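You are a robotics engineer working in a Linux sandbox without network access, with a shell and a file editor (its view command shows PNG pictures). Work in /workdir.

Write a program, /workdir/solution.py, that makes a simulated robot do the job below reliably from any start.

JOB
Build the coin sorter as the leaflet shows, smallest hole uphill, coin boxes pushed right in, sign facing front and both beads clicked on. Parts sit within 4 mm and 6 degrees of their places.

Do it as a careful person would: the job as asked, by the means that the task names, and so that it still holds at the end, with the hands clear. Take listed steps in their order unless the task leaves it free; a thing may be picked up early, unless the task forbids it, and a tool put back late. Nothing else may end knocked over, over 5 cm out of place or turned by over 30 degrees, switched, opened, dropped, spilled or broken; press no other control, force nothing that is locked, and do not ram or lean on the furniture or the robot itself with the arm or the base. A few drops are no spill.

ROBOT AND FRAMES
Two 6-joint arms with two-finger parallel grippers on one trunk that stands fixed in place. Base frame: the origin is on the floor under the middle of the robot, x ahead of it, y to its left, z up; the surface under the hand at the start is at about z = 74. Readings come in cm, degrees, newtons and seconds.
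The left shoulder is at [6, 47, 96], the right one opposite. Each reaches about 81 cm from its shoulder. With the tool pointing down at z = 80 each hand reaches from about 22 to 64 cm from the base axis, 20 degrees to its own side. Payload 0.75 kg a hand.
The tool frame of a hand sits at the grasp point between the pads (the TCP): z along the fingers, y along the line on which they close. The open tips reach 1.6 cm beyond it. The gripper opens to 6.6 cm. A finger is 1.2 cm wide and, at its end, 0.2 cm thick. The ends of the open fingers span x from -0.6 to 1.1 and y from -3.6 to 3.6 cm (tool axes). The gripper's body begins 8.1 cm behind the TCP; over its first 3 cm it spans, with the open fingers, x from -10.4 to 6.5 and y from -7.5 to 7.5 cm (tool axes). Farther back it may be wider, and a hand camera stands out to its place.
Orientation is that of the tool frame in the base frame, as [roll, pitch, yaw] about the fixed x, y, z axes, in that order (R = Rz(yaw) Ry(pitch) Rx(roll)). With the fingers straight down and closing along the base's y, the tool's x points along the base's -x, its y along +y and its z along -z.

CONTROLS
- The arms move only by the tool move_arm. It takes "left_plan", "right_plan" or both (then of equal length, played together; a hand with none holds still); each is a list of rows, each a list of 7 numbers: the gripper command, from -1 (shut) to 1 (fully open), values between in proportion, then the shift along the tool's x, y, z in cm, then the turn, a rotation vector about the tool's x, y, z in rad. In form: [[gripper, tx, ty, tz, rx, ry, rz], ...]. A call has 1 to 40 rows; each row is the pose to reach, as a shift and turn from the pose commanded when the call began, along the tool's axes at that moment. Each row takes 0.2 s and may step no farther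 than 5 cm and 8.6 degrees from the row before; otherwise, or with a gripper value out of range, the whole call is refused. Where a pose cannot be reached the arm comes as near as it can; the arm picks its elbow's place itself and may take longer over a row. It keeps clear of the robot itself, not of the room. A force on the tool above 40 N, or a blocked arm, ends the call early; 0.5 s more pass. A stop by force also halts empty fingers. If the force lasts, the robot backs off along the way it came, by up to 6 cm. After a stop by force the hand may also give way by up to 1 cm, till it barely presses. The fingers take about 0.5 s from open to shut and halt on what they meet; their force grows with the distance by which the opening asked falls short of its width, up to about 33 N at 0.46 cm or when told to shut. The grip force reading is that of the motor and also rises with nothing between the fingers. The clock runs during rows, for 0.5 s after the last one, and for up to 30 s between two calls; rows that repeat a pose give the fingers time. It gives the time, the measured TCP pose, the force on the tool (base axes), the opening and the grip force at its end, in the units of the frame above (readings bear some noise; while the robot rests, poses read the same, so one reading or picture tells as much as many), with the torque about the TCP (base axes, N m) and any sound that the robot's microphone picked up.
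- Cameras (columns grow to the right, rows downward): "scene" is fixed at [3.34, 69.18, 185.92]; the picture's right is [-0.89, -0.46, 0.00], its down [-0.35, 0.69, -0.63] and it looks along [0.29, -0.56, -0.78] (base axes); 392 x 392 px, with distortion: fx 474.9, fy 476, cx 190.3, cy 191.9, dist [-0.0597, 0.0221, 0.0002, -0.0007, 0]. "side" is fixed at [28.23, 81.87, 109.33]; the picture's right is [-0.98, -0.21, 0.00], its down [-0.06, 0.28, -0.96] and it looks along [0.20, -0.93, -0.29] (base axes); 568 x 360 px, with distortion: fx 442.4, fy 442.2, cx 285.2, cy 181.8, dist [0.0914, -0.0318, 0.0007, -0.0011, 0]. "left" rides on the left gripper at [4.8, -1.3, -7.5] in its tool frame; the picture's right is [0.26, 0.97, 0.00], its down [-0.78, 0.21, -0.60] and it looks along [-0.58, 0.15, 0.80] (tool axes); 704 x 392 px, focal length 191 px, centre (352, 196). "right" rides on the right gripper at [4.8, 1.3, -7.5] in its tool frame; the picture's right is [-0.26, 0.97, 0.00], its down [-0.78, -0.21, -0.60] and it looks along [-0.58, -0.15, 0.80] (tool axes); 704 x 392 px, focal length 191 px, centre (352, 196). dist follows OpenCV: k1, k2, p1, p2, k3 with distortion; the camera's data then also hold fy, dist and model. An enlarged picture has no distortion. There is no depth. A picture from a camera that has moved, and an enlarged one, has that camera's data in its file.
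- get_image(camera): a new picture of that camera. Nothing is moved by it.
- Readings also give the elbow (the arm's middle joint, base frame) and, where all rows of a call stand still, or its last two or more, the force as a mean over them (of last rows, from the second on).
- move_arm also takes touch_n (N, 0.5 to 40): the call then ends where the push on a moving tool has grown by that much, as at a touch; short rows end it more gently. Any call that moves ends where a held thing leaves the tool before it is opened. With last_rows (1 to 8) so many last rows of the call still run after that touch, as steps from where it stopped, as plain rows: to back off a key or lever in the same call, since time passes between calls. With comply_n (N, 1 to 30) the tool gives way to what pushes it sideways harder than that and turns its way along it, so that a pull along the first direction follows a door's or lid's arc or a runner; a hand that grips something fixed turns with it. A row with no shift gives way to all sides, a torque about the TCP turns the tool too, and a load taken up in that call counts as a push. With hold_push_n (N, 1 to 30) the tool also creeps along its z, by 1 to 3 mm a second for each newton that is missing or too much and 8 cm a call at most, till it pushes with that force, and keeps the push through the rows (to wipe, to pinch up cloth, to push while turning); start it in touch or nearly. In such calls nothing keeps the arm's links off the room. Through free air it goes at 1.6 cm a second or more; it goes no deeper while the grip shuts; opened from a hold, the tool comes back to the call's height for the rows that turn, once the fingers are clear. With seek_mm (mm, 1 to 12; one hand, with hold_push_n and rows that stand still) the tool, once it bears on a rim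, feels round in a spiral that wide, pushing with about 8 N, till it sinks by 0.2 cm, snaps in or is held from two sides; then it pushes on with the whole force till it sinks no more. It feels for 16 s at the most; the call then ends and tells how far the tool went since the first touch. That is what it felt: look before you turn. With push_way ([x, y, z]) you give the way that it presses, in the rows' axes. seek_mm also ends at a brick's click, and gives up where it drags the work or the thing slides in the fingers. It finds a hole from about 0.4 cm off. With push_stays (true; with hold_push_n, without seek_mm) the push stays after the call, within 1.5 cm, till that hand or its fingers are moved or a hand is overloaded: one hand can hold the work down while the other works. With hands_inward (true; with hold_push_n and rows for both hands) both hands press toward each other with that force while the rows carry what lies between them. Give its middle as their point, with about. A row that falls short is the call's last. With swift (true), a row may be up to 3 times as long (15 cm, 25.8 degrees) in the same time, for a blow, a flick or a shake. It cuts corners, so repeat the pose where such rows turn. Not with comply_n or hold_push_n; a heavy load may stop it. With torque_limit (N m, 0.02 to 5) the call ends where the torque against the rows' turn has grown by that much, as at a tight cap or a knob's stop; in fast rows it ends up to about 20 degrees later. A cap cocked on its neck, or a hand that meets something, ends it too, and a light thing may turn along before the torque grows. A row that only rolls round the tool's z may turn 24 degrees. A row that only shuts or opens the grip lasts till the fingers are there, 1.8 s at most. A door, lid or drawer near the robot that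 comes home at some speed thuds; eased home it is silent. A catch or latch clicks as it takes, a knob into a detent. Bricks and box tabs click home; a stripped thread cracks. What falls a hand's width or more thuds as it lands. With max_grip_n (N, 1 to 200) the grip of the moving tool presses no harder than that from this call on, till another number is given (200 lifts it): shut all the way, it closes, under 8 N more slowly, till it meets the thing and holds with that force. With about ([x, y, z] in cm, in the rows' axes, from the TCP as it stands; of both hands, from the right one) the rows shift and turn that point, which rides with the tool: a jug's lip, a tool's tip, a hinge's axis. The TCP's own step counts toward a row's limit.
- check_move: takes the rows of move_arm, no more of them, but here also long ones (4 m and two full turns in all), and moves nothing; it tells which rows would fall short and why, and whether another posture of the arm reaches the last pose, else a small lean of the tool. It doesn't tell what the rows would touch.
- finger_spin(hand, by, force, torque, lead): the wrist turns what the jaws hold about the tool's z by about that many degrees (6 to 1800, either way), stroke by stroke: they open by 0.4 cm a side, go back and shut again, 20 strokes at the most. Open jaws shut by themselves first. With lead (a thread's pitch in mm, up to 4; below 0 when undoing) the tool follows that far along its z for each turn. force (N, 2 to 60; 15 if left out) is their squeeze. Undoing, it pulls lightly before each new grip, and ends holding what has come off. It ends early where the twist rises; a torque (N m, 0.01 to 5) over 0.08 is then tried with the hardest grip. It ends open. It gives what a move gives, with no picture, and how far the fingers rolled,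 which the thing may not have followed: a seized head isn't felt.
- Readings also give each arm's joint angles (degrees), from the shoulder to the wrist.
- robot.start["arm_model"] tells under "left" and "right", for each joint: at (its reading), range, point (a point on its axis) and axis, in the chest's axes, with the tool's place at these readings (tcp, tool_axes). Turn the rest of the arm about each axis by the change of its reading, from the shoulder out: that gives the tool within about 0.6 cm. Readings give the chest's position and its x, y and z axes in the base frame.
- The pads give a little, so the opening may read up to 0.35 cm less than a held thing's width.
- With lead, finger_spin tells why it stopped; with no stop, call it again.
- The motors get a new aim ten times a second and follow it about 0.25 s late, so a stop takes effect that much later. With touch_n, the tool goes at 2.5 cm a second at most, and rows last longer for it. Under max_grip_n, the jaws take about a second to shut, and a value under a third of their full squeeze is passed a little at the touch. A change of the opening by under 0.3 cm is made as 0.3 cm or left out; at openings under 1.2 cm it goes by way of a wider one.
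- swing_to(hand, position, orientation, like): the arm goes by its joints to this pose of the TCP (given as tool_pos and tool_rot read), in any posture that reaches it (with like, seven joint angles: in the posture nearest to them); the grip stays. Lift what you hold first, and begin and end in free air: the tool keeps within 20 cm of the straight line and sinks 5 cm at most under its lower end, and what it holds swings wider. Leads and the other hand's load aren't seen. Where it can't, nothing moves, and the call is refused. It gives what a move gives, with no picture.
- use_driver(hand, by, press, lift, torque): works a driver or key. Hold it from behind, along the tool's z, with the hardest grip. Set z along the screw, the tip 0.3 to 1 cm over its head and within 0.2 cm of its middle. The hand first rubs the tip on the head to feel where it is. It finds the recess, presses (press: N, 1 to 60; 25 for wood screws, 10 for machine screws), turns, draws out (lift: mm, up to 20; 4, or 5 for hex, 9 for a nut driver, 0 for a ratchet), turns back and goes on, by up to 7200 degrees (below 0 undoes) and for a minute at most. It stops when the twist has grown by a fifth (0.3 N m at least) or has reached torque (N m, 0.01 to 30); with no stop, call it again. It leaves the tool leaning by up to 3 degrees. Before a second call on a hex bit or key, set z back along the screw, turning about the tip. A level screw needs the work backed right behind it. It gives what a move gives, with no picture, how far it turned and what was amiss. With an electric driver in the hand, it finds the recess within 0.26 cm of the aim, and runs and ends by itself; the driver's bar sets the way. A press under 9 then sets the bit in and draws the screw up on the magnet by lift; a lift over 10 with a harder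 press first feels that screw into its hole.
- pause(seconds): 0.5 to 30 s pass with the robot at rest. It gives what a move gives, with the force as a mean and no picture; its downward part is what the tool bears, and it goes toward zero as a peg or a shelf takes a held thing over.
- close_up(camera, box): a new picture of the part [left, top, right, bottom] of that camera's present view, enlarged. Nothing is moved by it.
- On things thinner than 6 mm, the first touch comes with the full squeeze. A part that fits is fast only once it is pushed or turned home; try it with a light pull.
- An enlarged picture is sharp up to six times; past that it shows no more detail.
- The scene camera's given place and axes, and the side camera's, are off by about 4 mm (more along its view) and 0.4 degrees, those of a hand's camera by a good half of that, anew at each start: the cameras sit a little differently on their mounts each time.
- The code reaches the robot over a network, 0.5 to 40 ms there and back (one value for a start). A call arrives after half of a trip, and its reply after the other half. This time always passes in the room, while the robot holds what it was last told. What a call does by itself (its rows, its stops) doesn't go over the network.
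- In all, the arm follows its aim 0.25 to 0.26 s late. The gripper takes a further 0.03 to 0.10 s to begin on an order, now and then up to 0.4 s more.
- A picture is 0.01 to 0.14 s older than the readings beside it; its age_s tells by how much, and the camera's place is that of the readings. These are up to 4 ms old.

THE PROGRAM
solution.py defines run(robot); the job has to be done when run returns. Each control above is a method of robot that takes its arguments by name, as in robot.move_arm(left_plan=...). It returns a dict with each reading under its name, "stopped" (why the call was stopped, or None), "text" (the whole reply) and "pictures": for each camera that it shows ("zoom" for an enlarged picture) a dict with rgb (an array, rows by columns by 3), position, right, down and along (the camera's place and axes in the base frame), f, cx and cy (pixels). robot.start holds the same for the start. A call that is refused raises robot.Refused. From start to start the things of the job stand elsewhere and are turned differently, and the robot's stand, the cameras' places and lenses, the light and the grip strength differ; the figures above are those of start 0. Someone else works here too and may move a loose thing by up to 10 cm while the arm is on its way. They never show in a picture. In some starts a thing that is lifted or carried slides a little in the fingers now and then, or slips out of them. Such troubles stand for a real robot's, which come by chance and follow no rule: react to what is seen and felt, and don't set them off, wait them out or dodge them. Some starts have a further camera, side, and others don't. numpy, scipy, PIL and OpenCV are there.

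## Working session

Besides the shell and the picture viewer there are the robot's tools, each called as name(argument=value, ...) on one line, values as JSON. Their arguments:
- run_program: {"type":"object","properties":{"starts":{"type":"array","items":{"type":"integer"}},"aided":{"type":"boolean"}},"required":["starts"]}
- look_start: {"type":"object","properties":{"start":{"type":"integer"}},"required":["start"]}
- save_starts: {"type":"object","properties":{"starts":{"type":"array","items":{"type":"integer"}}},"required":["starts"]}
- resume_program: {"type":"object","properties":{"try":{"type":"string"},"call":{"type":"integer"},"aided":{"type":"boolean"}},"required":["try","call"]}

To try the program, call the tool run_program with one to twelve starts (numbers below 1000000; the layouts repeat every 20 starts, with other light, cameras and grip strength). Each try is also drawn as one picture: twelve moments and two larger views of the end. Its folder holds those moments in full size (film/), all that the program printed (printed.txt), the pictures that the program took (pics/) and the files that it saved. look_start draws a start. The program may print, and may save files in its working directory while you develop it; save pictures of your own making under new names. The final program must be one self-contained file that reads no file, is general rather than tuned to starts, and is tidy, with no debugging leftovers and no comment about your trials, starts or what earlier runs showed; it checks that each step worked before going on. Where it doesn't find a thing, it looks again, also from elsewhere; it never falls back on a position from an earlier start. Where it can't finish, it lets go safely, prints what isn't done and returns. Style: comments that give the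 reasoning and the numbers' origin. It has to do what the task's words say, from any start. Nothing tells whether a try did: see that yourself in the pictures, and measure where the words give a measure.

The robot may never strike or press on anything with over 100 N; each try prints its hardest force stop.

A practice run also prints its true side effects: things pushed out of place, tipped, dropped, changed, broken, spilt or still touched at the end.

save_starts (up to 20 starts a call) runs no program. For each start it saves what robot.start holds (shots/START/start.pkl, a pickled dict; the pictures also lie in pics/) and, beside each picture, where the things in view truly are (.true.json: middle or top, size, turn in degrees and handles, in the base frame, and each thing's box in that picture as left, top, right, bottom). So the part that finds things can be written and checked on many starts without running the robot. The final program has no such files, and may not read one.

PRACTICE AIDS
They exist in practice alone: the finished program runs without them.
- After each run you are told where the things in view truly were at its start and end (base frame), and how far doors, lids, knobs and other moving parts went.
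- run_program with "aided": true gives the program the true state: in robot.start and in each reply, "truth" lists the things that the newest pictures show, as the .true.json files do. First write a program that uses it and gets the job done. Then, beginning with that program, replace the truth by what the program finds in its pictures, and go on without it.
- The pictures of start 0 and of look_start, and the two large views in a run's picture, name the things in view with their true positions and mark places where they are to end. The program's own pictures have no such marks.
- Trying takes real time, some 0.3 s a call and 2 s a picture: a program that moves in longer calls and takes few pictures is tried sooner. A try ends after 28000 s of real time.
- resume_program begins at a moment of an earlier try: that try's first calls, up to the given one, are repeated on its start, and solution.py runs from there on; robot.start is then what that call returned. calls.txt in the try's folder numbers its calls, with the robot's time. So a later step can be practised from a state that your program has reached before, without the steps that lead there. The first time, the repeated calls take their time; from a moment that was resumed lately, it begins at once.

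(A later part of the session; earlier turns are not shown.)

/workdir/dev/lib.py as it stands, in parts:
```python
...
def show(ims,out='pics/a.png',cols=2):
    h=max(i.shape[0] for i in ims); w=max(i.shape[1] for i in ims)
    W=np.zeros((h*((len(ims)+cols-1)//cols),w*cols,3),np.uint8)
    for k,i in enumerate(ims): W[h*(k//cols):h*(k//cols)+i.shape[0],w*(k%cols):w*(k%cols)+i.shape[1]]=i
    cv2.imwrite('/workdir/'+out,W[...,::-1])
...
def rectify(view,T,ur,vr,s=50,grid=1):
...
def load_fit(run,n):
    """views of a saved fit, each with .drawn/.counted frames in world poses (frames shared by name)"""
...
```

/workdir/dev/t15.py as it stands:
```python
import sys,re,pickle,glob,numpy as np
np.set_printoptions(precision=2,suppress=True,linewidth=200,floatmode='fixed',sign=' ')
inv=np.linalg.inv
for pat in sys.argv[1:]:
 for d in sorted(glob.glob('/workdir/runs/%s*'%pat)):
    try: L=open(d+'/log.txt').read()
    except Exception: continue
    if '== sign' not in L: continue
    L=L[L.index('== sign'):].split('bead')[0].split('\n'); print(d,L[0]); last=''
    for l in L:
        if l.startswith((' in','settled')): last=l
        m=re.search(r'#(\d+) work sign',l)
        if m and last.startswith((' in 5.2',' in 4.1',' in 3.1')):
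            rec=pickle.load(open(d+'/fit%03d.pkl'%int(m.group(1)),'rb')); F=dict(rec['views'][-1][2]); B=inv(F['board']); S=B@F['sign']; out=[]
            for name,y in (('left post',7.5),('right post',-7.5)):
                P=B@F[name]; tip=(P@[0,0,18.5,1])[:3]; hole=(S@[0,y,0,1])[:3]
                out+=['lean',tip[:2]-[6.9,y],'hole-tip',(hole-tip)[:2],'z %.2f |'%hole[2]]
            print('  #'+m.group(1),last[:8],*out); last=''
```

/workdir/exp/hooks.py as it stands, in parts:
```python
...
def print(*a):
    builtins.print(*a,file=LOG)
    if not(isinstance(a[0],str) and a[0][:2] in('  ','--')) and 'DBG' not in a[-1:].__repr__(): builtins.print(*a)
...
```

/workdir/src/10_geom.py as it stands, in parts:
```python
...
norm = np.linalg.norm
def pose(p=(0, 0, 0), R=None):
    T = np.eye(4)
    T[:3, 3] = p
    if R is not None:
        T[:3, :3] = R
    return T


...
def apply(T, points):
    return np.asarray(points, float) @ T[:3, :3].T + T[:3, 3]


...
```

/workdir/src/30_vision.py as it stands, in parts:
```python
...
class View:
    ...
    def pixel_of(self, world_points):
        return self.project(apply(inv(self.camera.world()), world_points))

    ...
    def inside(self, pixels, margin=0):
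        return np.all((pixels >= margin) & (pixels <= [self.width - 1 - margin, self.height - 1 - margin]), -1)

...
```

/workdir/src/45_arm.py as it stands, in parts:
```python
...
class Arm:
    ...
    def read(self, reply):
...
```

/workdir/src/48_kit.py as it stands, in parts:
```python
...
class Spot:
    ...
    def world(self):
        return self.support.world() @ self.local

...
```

```bash
cd /workdir && python3 dev/t15.py 029 030 | cut -c1-170 | sed 's/  */ /g' | head -100
```

```text
/workdir/runs/029_start9 == sign right lean 45 [ 0. -2. 2.8] to [ 6.9 0. 13.78]
 #441 in 5.22 lean [ 0.02 -0.04] hole-tip [-0.12 0.11] z 18.85 | lean [ 0.05 -0.14] hole-tip [-0.15 0.21] z 18.93 |
 #444 in 3.13 lean [-0.04 -0.04] hole-tip [ 0.08 -0.11] z 16.64 | lean [ 0.06 -0.01] hole-tip [ 0.11 -0.14] z 16.58 |
 #455 in 5.22 lean [ 0.02 -0.12] hole-tip [ 0.01 0.05] z 18.76 | lean [-0.03 -0.21] hole-tip [-0.00 0.14] z 18.78 |
 #458 in 3.13 lean [-0.12 -0.09] hole-tip [ 0.02 -0.14] z 16.52 | lean [-0.06 -0.04] hole-tip [-0.00 -0.19] z 16.41 |
/workdir/runs/030_start10 == sign right lean 50 [ 0. -2. 2.8] to [ 6.9 0. 13.78]
 #481 in 5.22 lean [ 0.12 -0.08] hole-tip [-0.10 0.15] z 18.96 | lean [-0.25 -0.16] hole-tip [-0.16 0.23] z 19.06 |
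 #484 in 3.13 lean [ 0.05 -0.07] hole-tip [ 0.06 -0.10] z 16.54 | lean [-0.18 -0.01] hole-tip [-0.00 -0.16] z 16.43 |
/workdir/runs/030_start12 == sign right lean 50 [ 0. -2. 2.8] to [ 6.9 0. 13.78]
 #500 in 5.22 lean [-0.00 0.05] hole-tip [ 0.05 0.16] z 18.75 | lean [-0.23 0.28] hole-tip [-0.09 -0.06] z 18.87 |
 #503 in 4.18 lean [-0.02 0.13] hole-tip [ 0.04 0.16] z 18.69 | lean [-0.24 0.31] hole-tip [ 0.03 -0.01] z 18.18 |
 #512 in 5.22 lean [-0.01 0.05] hole-tip [ 0.15 0.33] z 19.68 | lean [-0.31 0.28] hole-tip [-0.05 0.11] z 19.69 |
 #518 in 5.22 lean [ 0.06 -0.02] hole-tip [ 0.23 0.12] z 18.79 | lean [-0.29 0.36] hole-tip [ 0.32 -0.25] z 18.73 |
 #521 in 4.18 lean [ 0.19 0.02] hole-tip [ 0.15 0.70] z 18.74 | lean [-0.32 0.52] hole-tip [ 0.05 0.21] z 18.74 |
 #529 in 5.22 lean [ 0.04 0.01] hole-tip [-0.19 0.23] z 18.96 | lean [-0.44 0.26] hole-tip [-0.24 -0.01] z 19.06 |
 #533 in 4.18 lean [-0.01 0.19] hole-tip [-0.14 0.19] z 18.73 | lean [-0.42 0.46] hole-tip [-0.22 -0.07] z 18.71 |
 #540 in 5.22 lean [ 0.00 0.17] hole-tip [ 0.05 0.42] z 19.50 | lean [-0.34 0.52] hole-tip [ 0.09 0.10] z 18.71 |
 #544 in 4.18 lean [ 0.22 0.38] hole-tip [ 0.06 0.44] z 19.50 | lean [-0.12 0.60] hole-tip [-0.13 0.25] z 18.70 |
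 #551 in 5.22 lean [ 0.00 -0.01] hole-tip [-0.17 0.18] z 18.95 | lean [-0.04 0.21] hole-tip [-0.13 -0.03] z 18.94 |
 #555 in 4.18 lean [ 0.20 0.05] hole-tip [-0.17 0.15] z 18.73 | lean [-0.01 0.26] hole-tip [ 0.02 -0.02] z 17.66 |
 #559 in 3.13 lean [ 0.50 0.15] hole-tip [-0.09 0.08] z 18.86 | lean [ 0.10 0.24] hole-tip [ 0.03 0.08] z 17.30 |
 #565 in 5.22 lean [ 0.36 0.03] hole-tip [ 0.21 0.22] z 18.86 | lean [ 0.22 0.15] hole-tip [ 0.20 0.09] z 18.95 |
 #568 in 4.18 lean [ 0.29 0.12] hole-tip [ 0.24 0.21] z 18.84 | lean [ 0.17 0.10] hole-tip [ 0.27 0.24] z 18.74 |
 #576 in 5.22 lean [ 0.23 0.23] hole-tip [-0.19 -0.10] z 18.92 | lean [ 0.15 0.05] hole-tip [-0.12 0.08] z 18.79 |
 #579 in 3.13 lean [ 0.13 -0.05] hole-tip [ 0.07 -0.13] z 16.98 | lean [ 0.02 -0.07] hole-tip [-0.07 -0.11] z 17.19 |
 #608 in 5.22 lean [ 0.14 -0.60] hole-tip [ 0.26 0.07] z 19.64 | lean [ 0.10 -0.65] hole-tip [ 0.13 0.12] z 19.54 |
 #617 in 5.22 lean [ 0.19 -0.44] hole-tip [-0.01 0.03] z 19.56 | lean [ 0.09 -0.60] hole-tip [ 0.10 0.19] z 19.30 |
 #624 in 5.22 lean [ 0.23 -0.44] hole-tip [ 0.28 0.10] z 19.62 | lean [ 0.12 -0.63] hole-tip [ 0.31 0.30] z 19.48 |
 #630 in 5.22 lean [ 0.20 -0.45] hole-tip [-0.21 -0.05] z 19.54 | lean [ 0.12 -0.57] hole-tip [-0.13 0.07] z 19.32 |
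 #638 in 5.22 lean [ 0.20 -0.67] hole-tip [-0.01 0.57] z 19.41 | lean [ 0.15 -0.64] hole-tip [ 0.02 0.54] z 19.57 |
 #645 in 5.22 lean [-0.14 -0.43] hole-tip [ 0.10 -0.29] z 19.39 | lean [ 0.25 -0.62] hole-tip [-0.02 -0.10] z 19.34 |
 #652 in 5.22 lean [ 0.22 -0.20] hole-tip [ 0.15 0.40] z 19.62 | lean [ 0.12 -0.60] hole-tip [ 0.36 0.82] z 19.01 |
 #656 in 4.18 lean [ 0.40 -0.34] hole-tip [ 0.20 0.01] z 19.59 | lean [-0.03 -0.58] hole-tip [ 0.16 0.27] z 18.85 |
 #663 in 5.22 lean [ 0.18 -0.51] hole-tip [ 0.13 0.11] z 19.60 | lean [ 0.08 -0.24] hole-tip [ 0.11 -0.17] z 19.60 |
 #669 in 5.22 lean [ 0.12 -0.44] hole-tip [ 0.39 0.05] z 19.69 | lean [ 0.07 -0.10] hole-tip [ 0.35 -0.28] z 19.64 |
 #675 in 5.22 lean [ 0.17 -0.48] hole-tip [-0.41 0.66] z 19.70 | lean [ 0.02 -0.22] hole-tip [-0.28 0.40] z 19.54 |
 #686 in 5.22 lean [ 0.02 0.03] hole-tip [ 0.04 -0.18] z 18.86 | lean [ 0.01 -0.07] hole-tip [-0.02 -0.08] z 18.86 |
 #690 in 4.18 lean [ 0.05 0.12] hole-tip [ 0.21 -0.19] z 18.84 | lean [ 0.11 0.15] hole-tip [ 0.00 -0.22] z 18.81 |
 #697 in 5.22 lean [ 0.07 0.38] hole-tip [ 0.08 -0.11] z 18.97 | lean [ 0.12 0.29] hole-tip [ 0.04 -0.03] z 18.95 |
 #700 in 3.13 lean [ 0.02 0.08] hole-tip [-0.11 0.08] z 16.40 | lean [ 0.08 0.07] hole-tip [-0.13 0.09] z 16.46 |
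/workdir/runs/030_start3 == sign right lean 50 [ 0. -2. 2.8] to [ 6.9 0. 13.78]
 #406 in 5.22 lean [ 0.10 0.18] hole-tip [-0.17 0.25] z 18.75 | lean [-0.22 0.19] hole-tip [-0.23 0.25] z 18.78 |
 #410 in 4.18 lean [ 0.18 0.28] hole-tip [-0.14 0.23] z 18.71 | lean [-0.07 0.29] hole-tip [-0.20 0.22] z 18.71 |
 #416 in 5.22 lean [ 0.06 0.13] hole-tip [ 0.04 0.15] z 18.89 | lean [ 0.11 0.26] hole-tip [ 0.08 0.02] z 18.77 |
 #419 in 4.18 lean [ 0.13 0.03] hole-tip [-0.02 0.16] z 18.75 | lean [ 0.13 -0.05] hole-tip [-0.12 0.24] z 18.79 |
 #425 in 5.22 lean [ 0.16 -0.07] hole-tip [ 0.21 -0.01] z 18.93 | lean [ 0.12 -0.13] hole-tip [ 0.21 0.05] z 18.98 |
 #429 in 4.18 lean [ 0.28 0.25] hole-tip [ 0.22 -0.03] z 18.68 | lean [ 0.14 0.29] hole-tip [ 0.27 -0.07] z 18.68 |
 #438 in 5.22 lean [ 0.05 -0.01] hole-tip [-0.10 -0.01] z 19.22 | lean [ 0.12 0.11] hole-tip [-0.08 -0.13] z 19.15 |
 #441 in 4.18 lean [ 0.13 0.28] hole-tip [-0.18 0.04] z 18.69 | lean [ 0.07 0.28] hole-tip [-0.20 0.04] z 18.69 |
 #447 in 5.22 lean [ 0.10 -0.06] hole-tip [ 0.19 0.09] z 18.89 | lean [ 0.09 -0.07] hole-tip [ 0.16 0.10] z 18.85 |
 #450 in 4.18 lean [-0.00 0.30] hole-tip [ 0.19 0.02] z 18.65 | lean [ 0.06 0.35] hole-tip [ 0.15 -0.01] z 17.94 |
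 #455 in 3.13 lean [ 0.29 0.43] hole-tip [ 0.06 0.09] z 18.30 | lean [ 0.24 0.44] hole-tip [-0.00 0.12] z 17.35 |
 #461 in 5.22 lean [ 0.39 0.23] hole-tip [ 0.03 -0.04] z 18.96 | lean [ 0.33 0.26] hole-tip [-0.02 -0.06] z 18.91 |
 #464 in 3.13 lean [ 0.33 0.26] hole-tip [ 0.00 -0.08] z 16.73 | lean [ 0.34 0.30] hole-tip [ 0.03 -0.12] z 16.57 |
/workdir/runs/030_start6 == sign right lean 50 [ 0. -4.5 2.8] to [ 6.9 0. 13.78]
 #392 in 5.22 lean [ 0.23 0.04] hole-tip [ 0.08 0.05] z 18.91 | lean [ 0.28 0.10] hole-tip [ 0.08 -0.01] z 18.95 |
 #396 in 3.13 lean [ 0.17 0.03] hole-tip [ 0.04 0.01] z 16.91 | lean [ 0.11 0.08] hole-tip [ 0.11 -0.05] z 16.87 |
```

```bash
cd /workdir && cat > dev/t16.py <<'E'
exec(open('/workdir/dev/lib.py').read())
ims=[]
for run,n in (('030_start12',492),('030_start3',403),('030_start6',389),('030_start10',478),('030_start12',608)):
    try: what,views,F=load_fit(run,n)
    except Exception as e: print(run,n,e); continue
    print(run,what,len(views))
    for name in ('left post','right post'):
        P=F[name].world(); best=max(views,key=lambda v:v.f/norm(v.camera.local[:3,3]-apply(P,(0,0,19)))*v.inside(v.pixel_of(apply(P,[(0,0,19)])),20)[0])
        d=best.camera.local[:3,3]-P[:3,3]; d[2]=0; d/=norm(d); T=pose(P[:3,3],np.array([np.cross(P[:3,2],d),P[:3,2],d]).T)
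        im=rectify(best,T,(-1.2,1.2),(16.8,20.5),s=90); ims.append(im)
show(ims,cols=5)
E
python3 dev/t16.py
```

```text
030_start12 work sign 7
030_start3 403 [Errno 2] No such file or directory: '/workdir/runs/030_start3/fit403.pkl'
030_start6 work sign 7
030_start10 work sign 7
030_start12 work sign 7
```

View /workdir/pics/a.png

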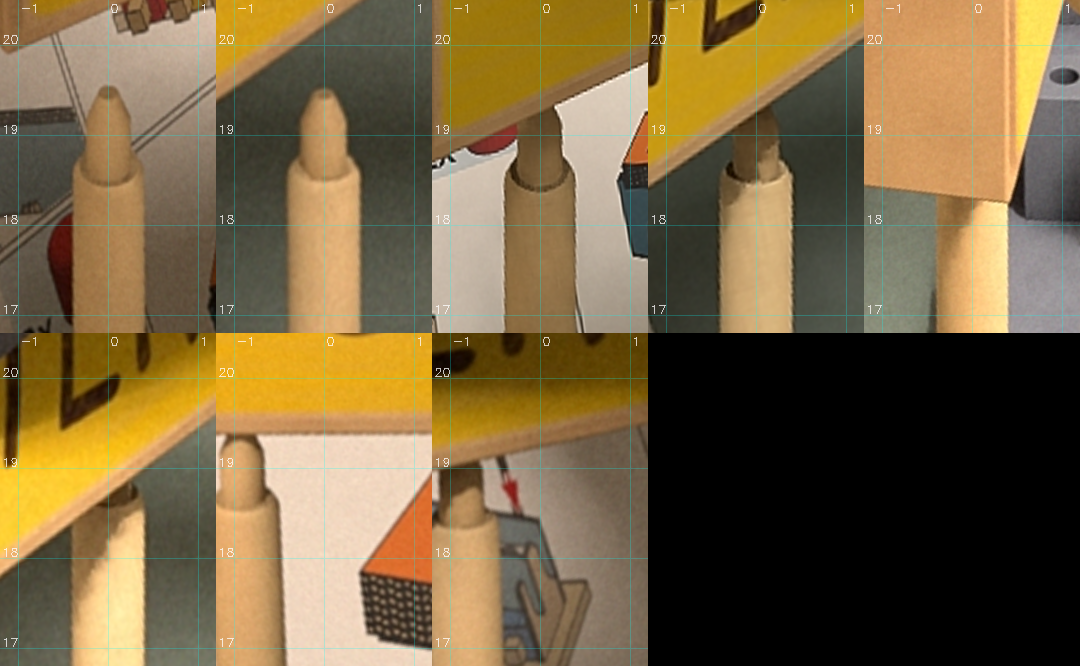

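```bash
cd /workdir; wc -l src/*.py; cat src/70_work.py
```

```text
   184 src/10_geom.py
   152 src/20_shapes.py
   396 src/30_vision.py
    62 src/40_chain.py
   242 src/45_arm.py
   125 src/48_kit.py
   296 src/50_scene.py
   126 src/60_steps.py
   435 src/70_work.py
     9 src/90_run.py
  2027 total
# --------------------------------------------------------------------------------------
# The work: taking a part, setting it in under the other hand's camera, and checking it.
# --------------------------------------------------------------------------------------

PLAY = slack((0.04, 0.04, 0.015), 0.2)        # how far a part may have moved in its slots since it was last seen
POST_PLAY = slack((0.02, 0.02, 0.015), 0.5)   # a post can lean by a degree in its socket
ALONG_PADS = np.array([1, 0, 1, 0, 1, 0])     # the parts of a twist (tool axes) that shut fingers leave free
MISHAPS = 5                                   # so many are put up with for one part
# The fingers taper by 11 degrees, so at this lean their underside is level. It bears on the bead 2 cm from their tips.
ON_TOP = shift(z=BEAD_HEIGHT) @ turn("y", -79) @ DOWN @ shift(-1.26, 0, 0.4)


class Worker(Planner):
    # ---- taking hold

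    def locate(self, arm, thing):
        """Finds, from one picture, where a hand truly is and how a thing stands on its tray or on the board."""
        support = thing.chain()[-1]
        sight = self.sight(arm, self.on(support), apply(thing.world(), thing.shape.points), 4 + 2 * arm.strangeness())
        self.bearing(arm, support, sight)
        fit = Fit([sight], {arm.hand: slack(0.2, 0.4), thing: slack((0.08, 0.08, 0.03), 1.0)}).refine(8)
        self.report("locate " + thing.name, fit)
        arm.sighted()
        return fit

    def approach(self, arm, thing, grip, wary):
        """Brings the open fingers round a thing, looking twice on the way in. wary: mind its neighbours too."""
        for back in (2.5, 0):
            fit = self.locate(arm, thing)
            if fit.agreement([thing])[0] < 0.5 or thing in self.parts and not self.is_seen(thing, fit, 0.5):
                fit.undo()
                raise Trouble(f"the {thing.name} is not where it was")
            for other in self.on(thing.chain()[-1])[1:]:
                share, total = fit.agreement([other])
                if wary and other.loose() and total > 60 and share < 0.35:
                    raise Trouble(f"the {other.name} is not where it was")
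            arm.move(thing.world() @ grip @ shift(z=-back), step=0.8, learn=0.5)
        hold = thing.world() @ grip
        arm.settle(hold, PINCH, (0.2, 0.08, 0.2), hold[:3, :3], tries=4)
        dbg("pinch miss", arm.miss(hold, PINCH) @ hold[:3, :3])
        if norm(arm.miss(hold, PINCH)) > 0.6:
            raise Trouble(f"the hand does not get to the {thing.name}")

    def pinch(self, arm, thing, grip, how, wary=True):
        """Shuts the fingers on a thing, with the tool at a pose given in the thing's frame."""
        self.make_way(arm, [thing.world() @ grip @ shift(z=-back) for back in (0, BACK)])
        arm.set_opening(how.width + how.gap)
        self.travel(arm, thing.world() @ grip @ shift(z=-BACK))
        outside = arm.hand.world()
        try:
            self.approach(arm, thing, grip, wary)
            arm.shut(how.squeeze)
            dbg("opening", arm.opening)
            if not how.fits(arm.opening):
                raise Trouble(f"the fingers did not shut on the {thing.name}")
        except Trouble:
            arm.set_opening(how.width + how.gap)
            arm.move(outside)
            raise

    def let_go(self, arm, how):
        arm.move(arm.hand.world())   # with no push left in the joints, the hand stays put as it opens
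        arm.held = None
        arm.set_opening(how.width + how.gap)
        arm.move(arm.hand.world() @ shift(z=-BACK), step=0.8)

    def shift_board(self, place):
        """Slides the empty board over the table by the socket of its right post."""
        arm, board = self.right, self.board
        grip = grip_pose(SOCKET.points[0], SOCKET.leans[0])
        self.pinch(arm, board, grip, SOCKET)
        arm.move(place @ grip, step=0.6)
        board.local = place.copy()
        self.let_go(arm, SOCKET)
        # The trays have stayed, so they tell the board's shift from the hand's error.
        sight = self.sight(arm, [board, self.right_tray, self.left_tray])
        fit = Fit([sight], {board: slack((1, 1, 0), (0, 0, 8)), arm.hand: slack(0.3, 0.6)}).search([board])
        self.report("board moved", fit)
        if fit.agreement([board])[0] < 0.5 or norm(difference(board.local, place) / slack(1, 4)) > 1:
            raise Trouble("the board did not follow the hand")
        arm.sighted()

    def take(self, plan, part, wary):
        arm, source = plan.arm, plan.source
        part.local = source.local.copy()
        self.make_way(arm, [source.stop() @ part.world() @ plan.grip])
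        self.pinch(arm, part, plan.grip, part.how, wary)
        # The fingers centre the part between them and turn it flat against their faces.
        arm.pads.local, arm.held, arm.plan = shift(*PINCH), part, plan
        slip = to_twist(inv(arm.pads.world()) @ part.world() @ plan.grip @ shift(*PINCH))
        part.parent, part.local = arm.pads, from_twist(slip * ALONG_PADS) @ inv(plan.grip @ shift(*PINCH))
        self.draw_out(arm, source, arm.hand.world())

    def draw_out(self, arm, spot, inside):
        """Takes the held part out to a spot's first stop. inside: the hand's pose with the part right in."""
        if any(spot.aside):
            arm.move(shift(*spot.outward(spot.engage + HOVER / 2)) @ inside, step=0.6)
        arm.move(spot.stop() @ inside, step=0.6)

    # ---- setting in

    def stations(self, arm, part, spot, poses):
        """Where the idle hand is to watch the way in from, clear of the working hand's poses.

        One view tells depth poorly, so a second one is sought that looks from a direction as unlike as may be.
        """
        entry = shift(*spot.outward(spot.engage)) @ spot.world()
        eye, room, tip = arm.other, swept(arm, poses), apply(entry, part.how.tip)
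        details, distances = [apply(entry, point) for point in part.how.details], (30, 36, 44, 52)
        for elevations, visible in (((50, 40, 60, 30), details), ((40, 30, 50, 60), ()))[not details:]:
            first = self.station(eye, tip, arm.side * np.array([50, 65, 35, 80]), elevations, distances, 20, room, visible)
            if first is not None:
                break
        else:
            raise Trouble(f"the {eye.name} hand finds no place to watch from")
        middle = apply(entry, part.shape.middle)
        taken = abs(np.arctan2(*(tip - (first @ eye.camera.local)[:3, 3])[1::-1])) / DEG
        for azimuth in sorted(range(5, 100, 10), key=lambda azimuth: -abs(azimuth - taken))[:6]:
            second = self.station(eye, middle, [arm.side * azimuth], (30, 40, 20, 55), distances, 20, room)
            if second is not None:
                dbg("stations", [(T @ eye.camera.local)[:3, 3] - tip for T in (first, second)])
                return [first, second]
        return [first]

    def watch(self, arm, part, spot, stations):
        """Pictures of a part at its spot: the other hand's from each station, and last this hand's own.

        Gives them with the slack of all frames but the part's.
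        """
        region = np.vstack([apply(T, part.shape.points) for T in (part.world(), spot.world())])
        others = [thing for thing in self.on(spot.support) if thing is not part]
        eye, counted, sights, free = arm.other, others + [part], [], {}
        for station in sorted(stations, key=lambda T: norm(difference(T, eye.hand.world()))):
            self.stand_at(eye, station)
            seen = [self.sight(eye, counted, region, 3 + 2 * eye.strangeness())]
            self.bearing(eye, spot.support, seen[0])
            seen += [self.sight(eye, counted, apply(part.world(), [point]), 4) for point in part.how.details]
            free[self.kept(eye, seen)] = slack(0.2, 0.4)
            sights += seen
        strange = arm.strangeness()
        sights.append(self.sight(arm, counted, region, 3 + 2 * strange))
        free[arm.hand] = slack(0.15 + 0.75 * strange, 0.3 + 2 * strange)
        free.update({other: POST_PLAY if other.how.kind == "post" else PLAY for other in others[1:]})
        return sights, free

    def look_at_work(self, arm, part, spot, stations, doubt):
        """Fits both hands and the part in the fingers to pictures from both hands.

        doubt: 1 where the part may have moved in the fingers since it was last seen, less where it has had little cause.
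        """
        if not part.how.fits(arm.opening):
            raise Trouble(f"the {part.name} is no longer between the fingers")
        sights, free = self.watch(arm, part, spot, stations)

        def fit_with(sights, free, slide, swing):
            """A part can slide and swing along the pads, but it stays flat between them."""
            flat = shift(*PINCH) @ from_twist(to_twist(shift(*-PINCH) @ arm.pads.local) * ALONG_PADS)
            return Fit(sights, {**free, arm.pads: slack((slide, 0.06, slide), (0.7, swing, 0.7))}, {arm.pads: flat})

        fit = fit_with(sights, free, 0.2 * doubt, 2 * doubt).refine(8)
        if doubt >= 1 or fit.agreement([part])[0] < 0.68:
            # The hand may be off, or the part may have moved farther between the fingers, or both.
            fit.undo()
            moved = [(view, drawn, counted if view.camera is arm.camera else [part]) for view, drawn, counted in sights]
            for swing in (7, 20):
                rough = fit_with(moved, {arm.hand: free[arm.hand]}, 0.5, swing)
                for frames in ([arm.hand], [arm.hand, arm.pads], [arm.pads]):
                    rough.search(frames, keep=2)
                self.report("search " + part.name, rough)
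                if rough.agreement([part])[0] > 0.6:
                    break
            fit = fit_with(sights, free, 0.2, 2).refine(8)
        self.report("work " + part.name, fit)
        if fit.agreement([part])[0] < 0.5:
            raise Trouble(f"the {part.name} is not seen in the fingers")
        arm.sighted()

    def goal(self, part, spot):
        """A spot as a pose in the room. The sign and the beads go by where the posts' tips are."""
        target = spot.local
        if part.how.kind in ("sign", "bead") and same_place(spot, part.home):
            left, right = ((apply(post.local, (0, 0, POST_LENGTH)) - post.home.local[:3, 3]) * [1, 1, 0]
                           for post in self.parts if post.how.kind == "post")
            if part.how.kind == "sign":
                target = nudged(target, np.r_[(left + right) / 2, 0, 0, (right - left)[0] / (2 * POST_Y)])
            else:
                target = shift(*(left if target[1, 3] > 0 else right)) @ target
        return spot.support.world() @ target

    def hand_at(self, arm, spot, short=0.0):
        """The hand's pose that has the held part so far short of a spot, on its way in."""
        return shift(*spot.outward(short)) @ self.goal(arm.held, spot) @ inv(arm.held.world()) @ arm.hand.world()

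    def short_of(self, part, spot):
        """How far a part's tip still has to go."""
        tip = part.how.tip
        return (apply(part.world(), tip) - apply(self.goal(part, spot), tip)) @ spot.outward(1)

    def enter(self, arm, part, spot, stations, aside):
        """Lines the held part up and slides it in. False where it meets a rim instead.

        The joints give way, so a part that is held up stays short of its aim, and presses with a few newtons only.
        """
        how, engage = part.how, spot.engage
        arm.move(self.hand_at(arm, spot, engage + 0.5), step=0.5, learn=0.5)
        self.look_at_work(arm, part, spot, stations, 0.5)
        tip = apply(inv(arm.hand.world()) @ part.world(), how.tip)
        axes = spot.support.world()[:3, :3]
        arm.settle(aside @ self.hand_at(arm, spot, engage + 0.25), tip, how.within, axes, tries=12)
        dbg("settled", arm.miss(self.hand_at(arm, spot, engage + 0.25), tip) @ axes)
        for n, short in enumerate(np.linspace(max(engage - 0.5, 0), 0, int(engage / 1.4) + 1 + (engage > 0.5))):
            trail = arm.trail
            arm.move(aside @ self.hand_at(arm, spot, short), step=0.35, learn=0.4)
            dbg(" in", round(short, 2), arm.miss(self.hand_at(arm, spot, short), tip) @ axes)
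            allowed = short + (0.45 if n else 0.33)
            # A long way in is watched as it goes. Once in, a part that seems held up is looked at before it is drawn out.
            if engage > 5 and n % 2 == 0 and short > 0 or n and self.short_of(part, spot) > allowed:
                self.look_at_work(arm, part, spot, stations, 0.5)
            if self.short_of(part, spot) > allowed:
                arm.trail = trail   # this miss was no fault of the command
                return False
        return True

    def seat(self, arm, spot):
        """Carries the held part to a spot, sets it in, lets go and looks whether it sits."""
        part, how = arm.held, arm.held.how
        inside = self.hand_at(arm, spot)
        poses = [spot.stop() @ inside, self.hand_at(arm, spot, spot.engage), inside, inside @ shift(z=-BACK)]
        self.make_way(arm, poses)
        self.travel(arm, poses[0])
        stations = self.stations(arm, part, spot, poses)
        watched = stations if how.details else stations[:1]
        # A part that has swung in the fingers is first set straight, well short of the way in.
        for _ in range(4):
            self.look_at_work(arm, part, spot, watched, 1)
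            stop = spot.stop() @ self.hand_at(arm, spot)
            if norm(difference(stop, arm.hand.world())[3:]) < 2.5 * DEG:
                break
            arm.move(stop, step=0.5, learn=0.5)
        # Where it meets the rim, it is tried again with both views, then also a little to each side.
        crosswise = sorted(np.argsort(np.abs(spot.way))[:2], key=lambda axis: how.within[axis])
        across = (spot.support.world()[:3, :3] * how.within)[:, crosswise]
        clicks = arm.clicks
        try:
            for offsets in ((0, 0), (0, 0), (3, 0), (-3, 0), (0, 2), (0, -2), (3, 2), (-3, -2), (3, -2), (-3, 2)):
                aside = shift(*across @ offsets)
                if self.enter(arm, part, spot, watched, aside):
                    break
                watched = stations
            else:
                raise Trouble(f"the {part.name} does not go in")
            arm.press(aside @ self.hand_at(arm, spot), -spot.outward(how.push))
            self.look_at_work(arm, part, spot, watched, 1)
            dbg("seen", tw(difference(inv(spot.support.world()) @ part.world(), spot.local)))
            if self.short_of(part, spot) > 0.3:
                raise Trouble(f"the {part.name} does not go right in")
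        except Trouble:
            if how.fits(arm.opening):
                self.draw_out(arm, spot, self.hand_at(arm, spot))
            raise
        reached = self.goal(part, spot)
        part.lay(spot)
        part.put(reached)
        self.let_go(arm, how)
        self.check(arm, part, watched)
        if how.kind == "bead" and same_place(spot, part.home) and arm.clicks == clicks:
            self.click_on(part)

    def click_on(self, part):
        """Presses on a bead, with shut fingers laid level on its top, until it is heard to click.

        Between the pads it slips before it clicks, and from under a fingertip it escapes, since the post has play.
        """
        spot = part.spot
        obstacles = self.obstacles(self.right, but=part, other_arm=False)
        cost, arm, side = min(((self.end_cost(arm, part, obstacles, spot.turned(t), ON_TOP), arm, spot.turned(t))
                               for arm in self.arms for t in ROUND), key=lambda option: option[0])
        if cost == np.inf:
            raise Trouble(f"no arm can press on the {part.name}")

        def over(height):
            return pose(part.world()[:3, 3] + spot.outward(height), side.world()[:3, :3]) @ ON_TOP

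        poses = [over(3), over(0)]
        dbg("click_on", arm.name, arm.joints_for(poses[1]) / DEG)
        self.make_way(arm, poses)
        arm.set_opening(0)
        self.travel(arm, poses[0])
        stations = self.stations(arm, part, spot, poses)[:1]
        self.look_at(arm, part, stations)
        for _ in range(3):
            arm.move(over(1), step=0.6, learn=0.5)
            self.look_at(arm, part, stations)
            arm.settle(over(0.3), (0, 0, 0), 0.15)
            touch, clicks = over(0), arm.clicks
            with suppress(Trouble):   # the robot's own stop on force may end it
                for force in range(3, 32, 2):   # push fits are said to take up to 25 N
                    arm.press(touch, -spot.outward(force))
                    dbg("press", force, tw(difference(arm.hand.world(), touch)), "force", arm.robot.last[arm.name + "_wrist_force"], arm.opening)
                    if arm.clicks > clicks or norm(arm.miss(touch, (0, 0, 0))) > 1.5:
                        break
            arm.move(over(1.5), step=0.6)
            if arm.clicks > clicks:
                return
        raise Trouble(f"the {part.name} does not click")

    def look_at(self, arm, part, stations):
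        """Fits a part that has been let go to pictures from both hands. Gives the share of its edges that are seen."""
        sights, free = self.watch(arm, part, part.spot, stations)
        self.bearing(arm, part.spot.support, sights[-1])
        fit = Fit(sights, {**free, part: slack((0.08, 0.08, 0.03), 1.0)}).refine(8)
        self.report("check " + part.name, fit)
        arm.sighted()
        share = fit.agreement([part])[0]
        if share < 0.7:
            elsewhere = Fit([(*sight[:2], [part]) for sight in sights], {part: slack(0.4, 3)}).search([part])
            self.report("elsewhere " + part.name, elsewhere)
            if elsewhere.agreement()[0] < share + 0.15:
                elsewhere.undo()
            share = max(share, elsewhere.agreement()[0])
        return share

    def check(self, arm, part, stations):
        """Makes sure from pictures that a part sits in its spot, within the job's 4 mm and 6 degrees less a margin."""
        share = self.look_at(arm, part, stations)
        off = difference(part.world(), self.goal(part, part.spot))
        off[:3] += np.cross(off[3:], part.world()[:3, :3] @ part.shape.middle)
        dbg("left at", tw(off), share)
        if share < 0.45 or norm(off[:3]) > 0.36 or norm(off[3:]) > 5 * DEG:
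            raise Trouble(f"the {part.name} does not sit right")

    # ---- keeping going

    def holder(self, part):
        return next((arm for arm in self.arms if arm.held is part), None)

    def look_afresh(self, part):
        """After a mishap, finds again what may have been moved."""
        arm = self.holder(part)
        if arm and not part.how.fits(arm.opening):
            raise Trouble(f"the {part.name} has slipped out")
        support = arm.plan.target.support if arm else part.spot.support
        if arm:
            self.find_support(arm.other, support, 3)
        else:
            eye = self.left if apply(support.world(), support.shape.middle)[1] > 0 else self.right
            self.park(eye.other)
            self.take_stock(eye, support)
            if not part.loose():
                part.lay(part.spot)
                sight = self.sight(eye, [part], apply(part.world(), part.shape.points), 5)
                fit = Fit([sight], {part: slack(0.3, 2)}).search([part])
                self.report("again " + part.name, fit)

    def bring(self, part):
        """Takes a part to its place, in as many legs as that needs."""
        for mishaps in range(MISHAPS + 1):
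            try:
                if mishaps:
                    self.look_afresh(part)
                while not part.done:
                    if not self.holder(part):
                        plan = self.next_leg(part)
                        dbg("==", part.name, plan.arm.name, "lean", round(np.arccos(-plan.grip[2, 2]) / DEG), apply(plan.grip, PINCH), "to", plan.target.local[:3, 3])
                        self.take(plan, part, wary=mishaps < 2)
                    arm = self.holder(part)
                    self.seat(arm, arm.plan.target)
                    part.done = same_place(part.spot, part.home)
                    checkpoint(self)
                return
            except Trouble as trouble:
                print(f"Mishap: {trouble}.")
        raise Trouble(f"the {part.name} could not be brought to its place")

    def lay_board(self):
        place = self.best_board_place()
        for mishaps in range(MISHAPS + 1 if place is not None else 0):
            try:
                if mishaps:
                    self.find_support(self.right, self.board, 5)
                return self.shift_board(place)
            except Trouble as trouble:
                print(f"Mishap: {trouble}.")

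    def inspect(self):
        """A last look at the sorter with each hand. A part that both pictures belie is no longer taken for done."""
        shares = {part: [] for part in self.parts}
        for arm in self.arms:
            self.park(arm.other)
            middle = apply(self.board.world(), (0, 0, 8))
            station = self.station(arm, middle, -arm.side * np.array([25, 40]), (25, 35), (36, 42), 20)
            if station is None:
                continue
            self.stand_at(arm, station)
            points = np.vstack([apply(part.world(), part.shape.points) for part in self.parts])
            sight = self.sight(arm, self.on(self.board), points, 3 + 2 * arm.strangeness())
            self.bearing(arm, self.board, sight)
            fit = Fit([sight], {arm.hand: slack(0.2, 0.4), **{part: PLAY for part in self.parts}}).refine()
            self.report("inspect", fit)
            for part in self.parts:
                share, total = fit.agreement([part])
                shares[part] += [share] * int(total > 25)
        for part in self.parts:
            part.done = max(shares[part], default=1) > 0.4

    def assemble(self):
        for part in self.parts:
            self.bring(part)
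        self.inspect()
        # Of all parts, only the boxes can still be got at once the sorter stands.
        for part in self.parts:
            if part.how.kind == "box":
                self.bring(part)

    def put_back(self, arm):
        """Frees a hand after a failure: its part goes back where it came from, or is let go just over that place."""
        part, source = arm.held, arm.plan.source
        with suppress(Trouble):
            self.seat(arm, source)
        if arm.held:
            with suppress(Trouble):
                self.travel(arm, source.stop() @ self.hand_at(arm, source))
                arm.move(self.hand_at(arm, source, source.engage), step=0.5)
            self.let_go(arm, part.how)

    def finish(self):
        for arm in self.arms:
            with suppress(Trouble):
                if arm.held:
                    self.put_back(arm)
        for arm in self.arms:
            with suppress(Trouble):
                self.park(arm)
        undone = [part.name for part in self.parts if not part.done]
        print("Not done: " + ", ".join(undone) + "." if undone else "The coin sorter is built.")
```

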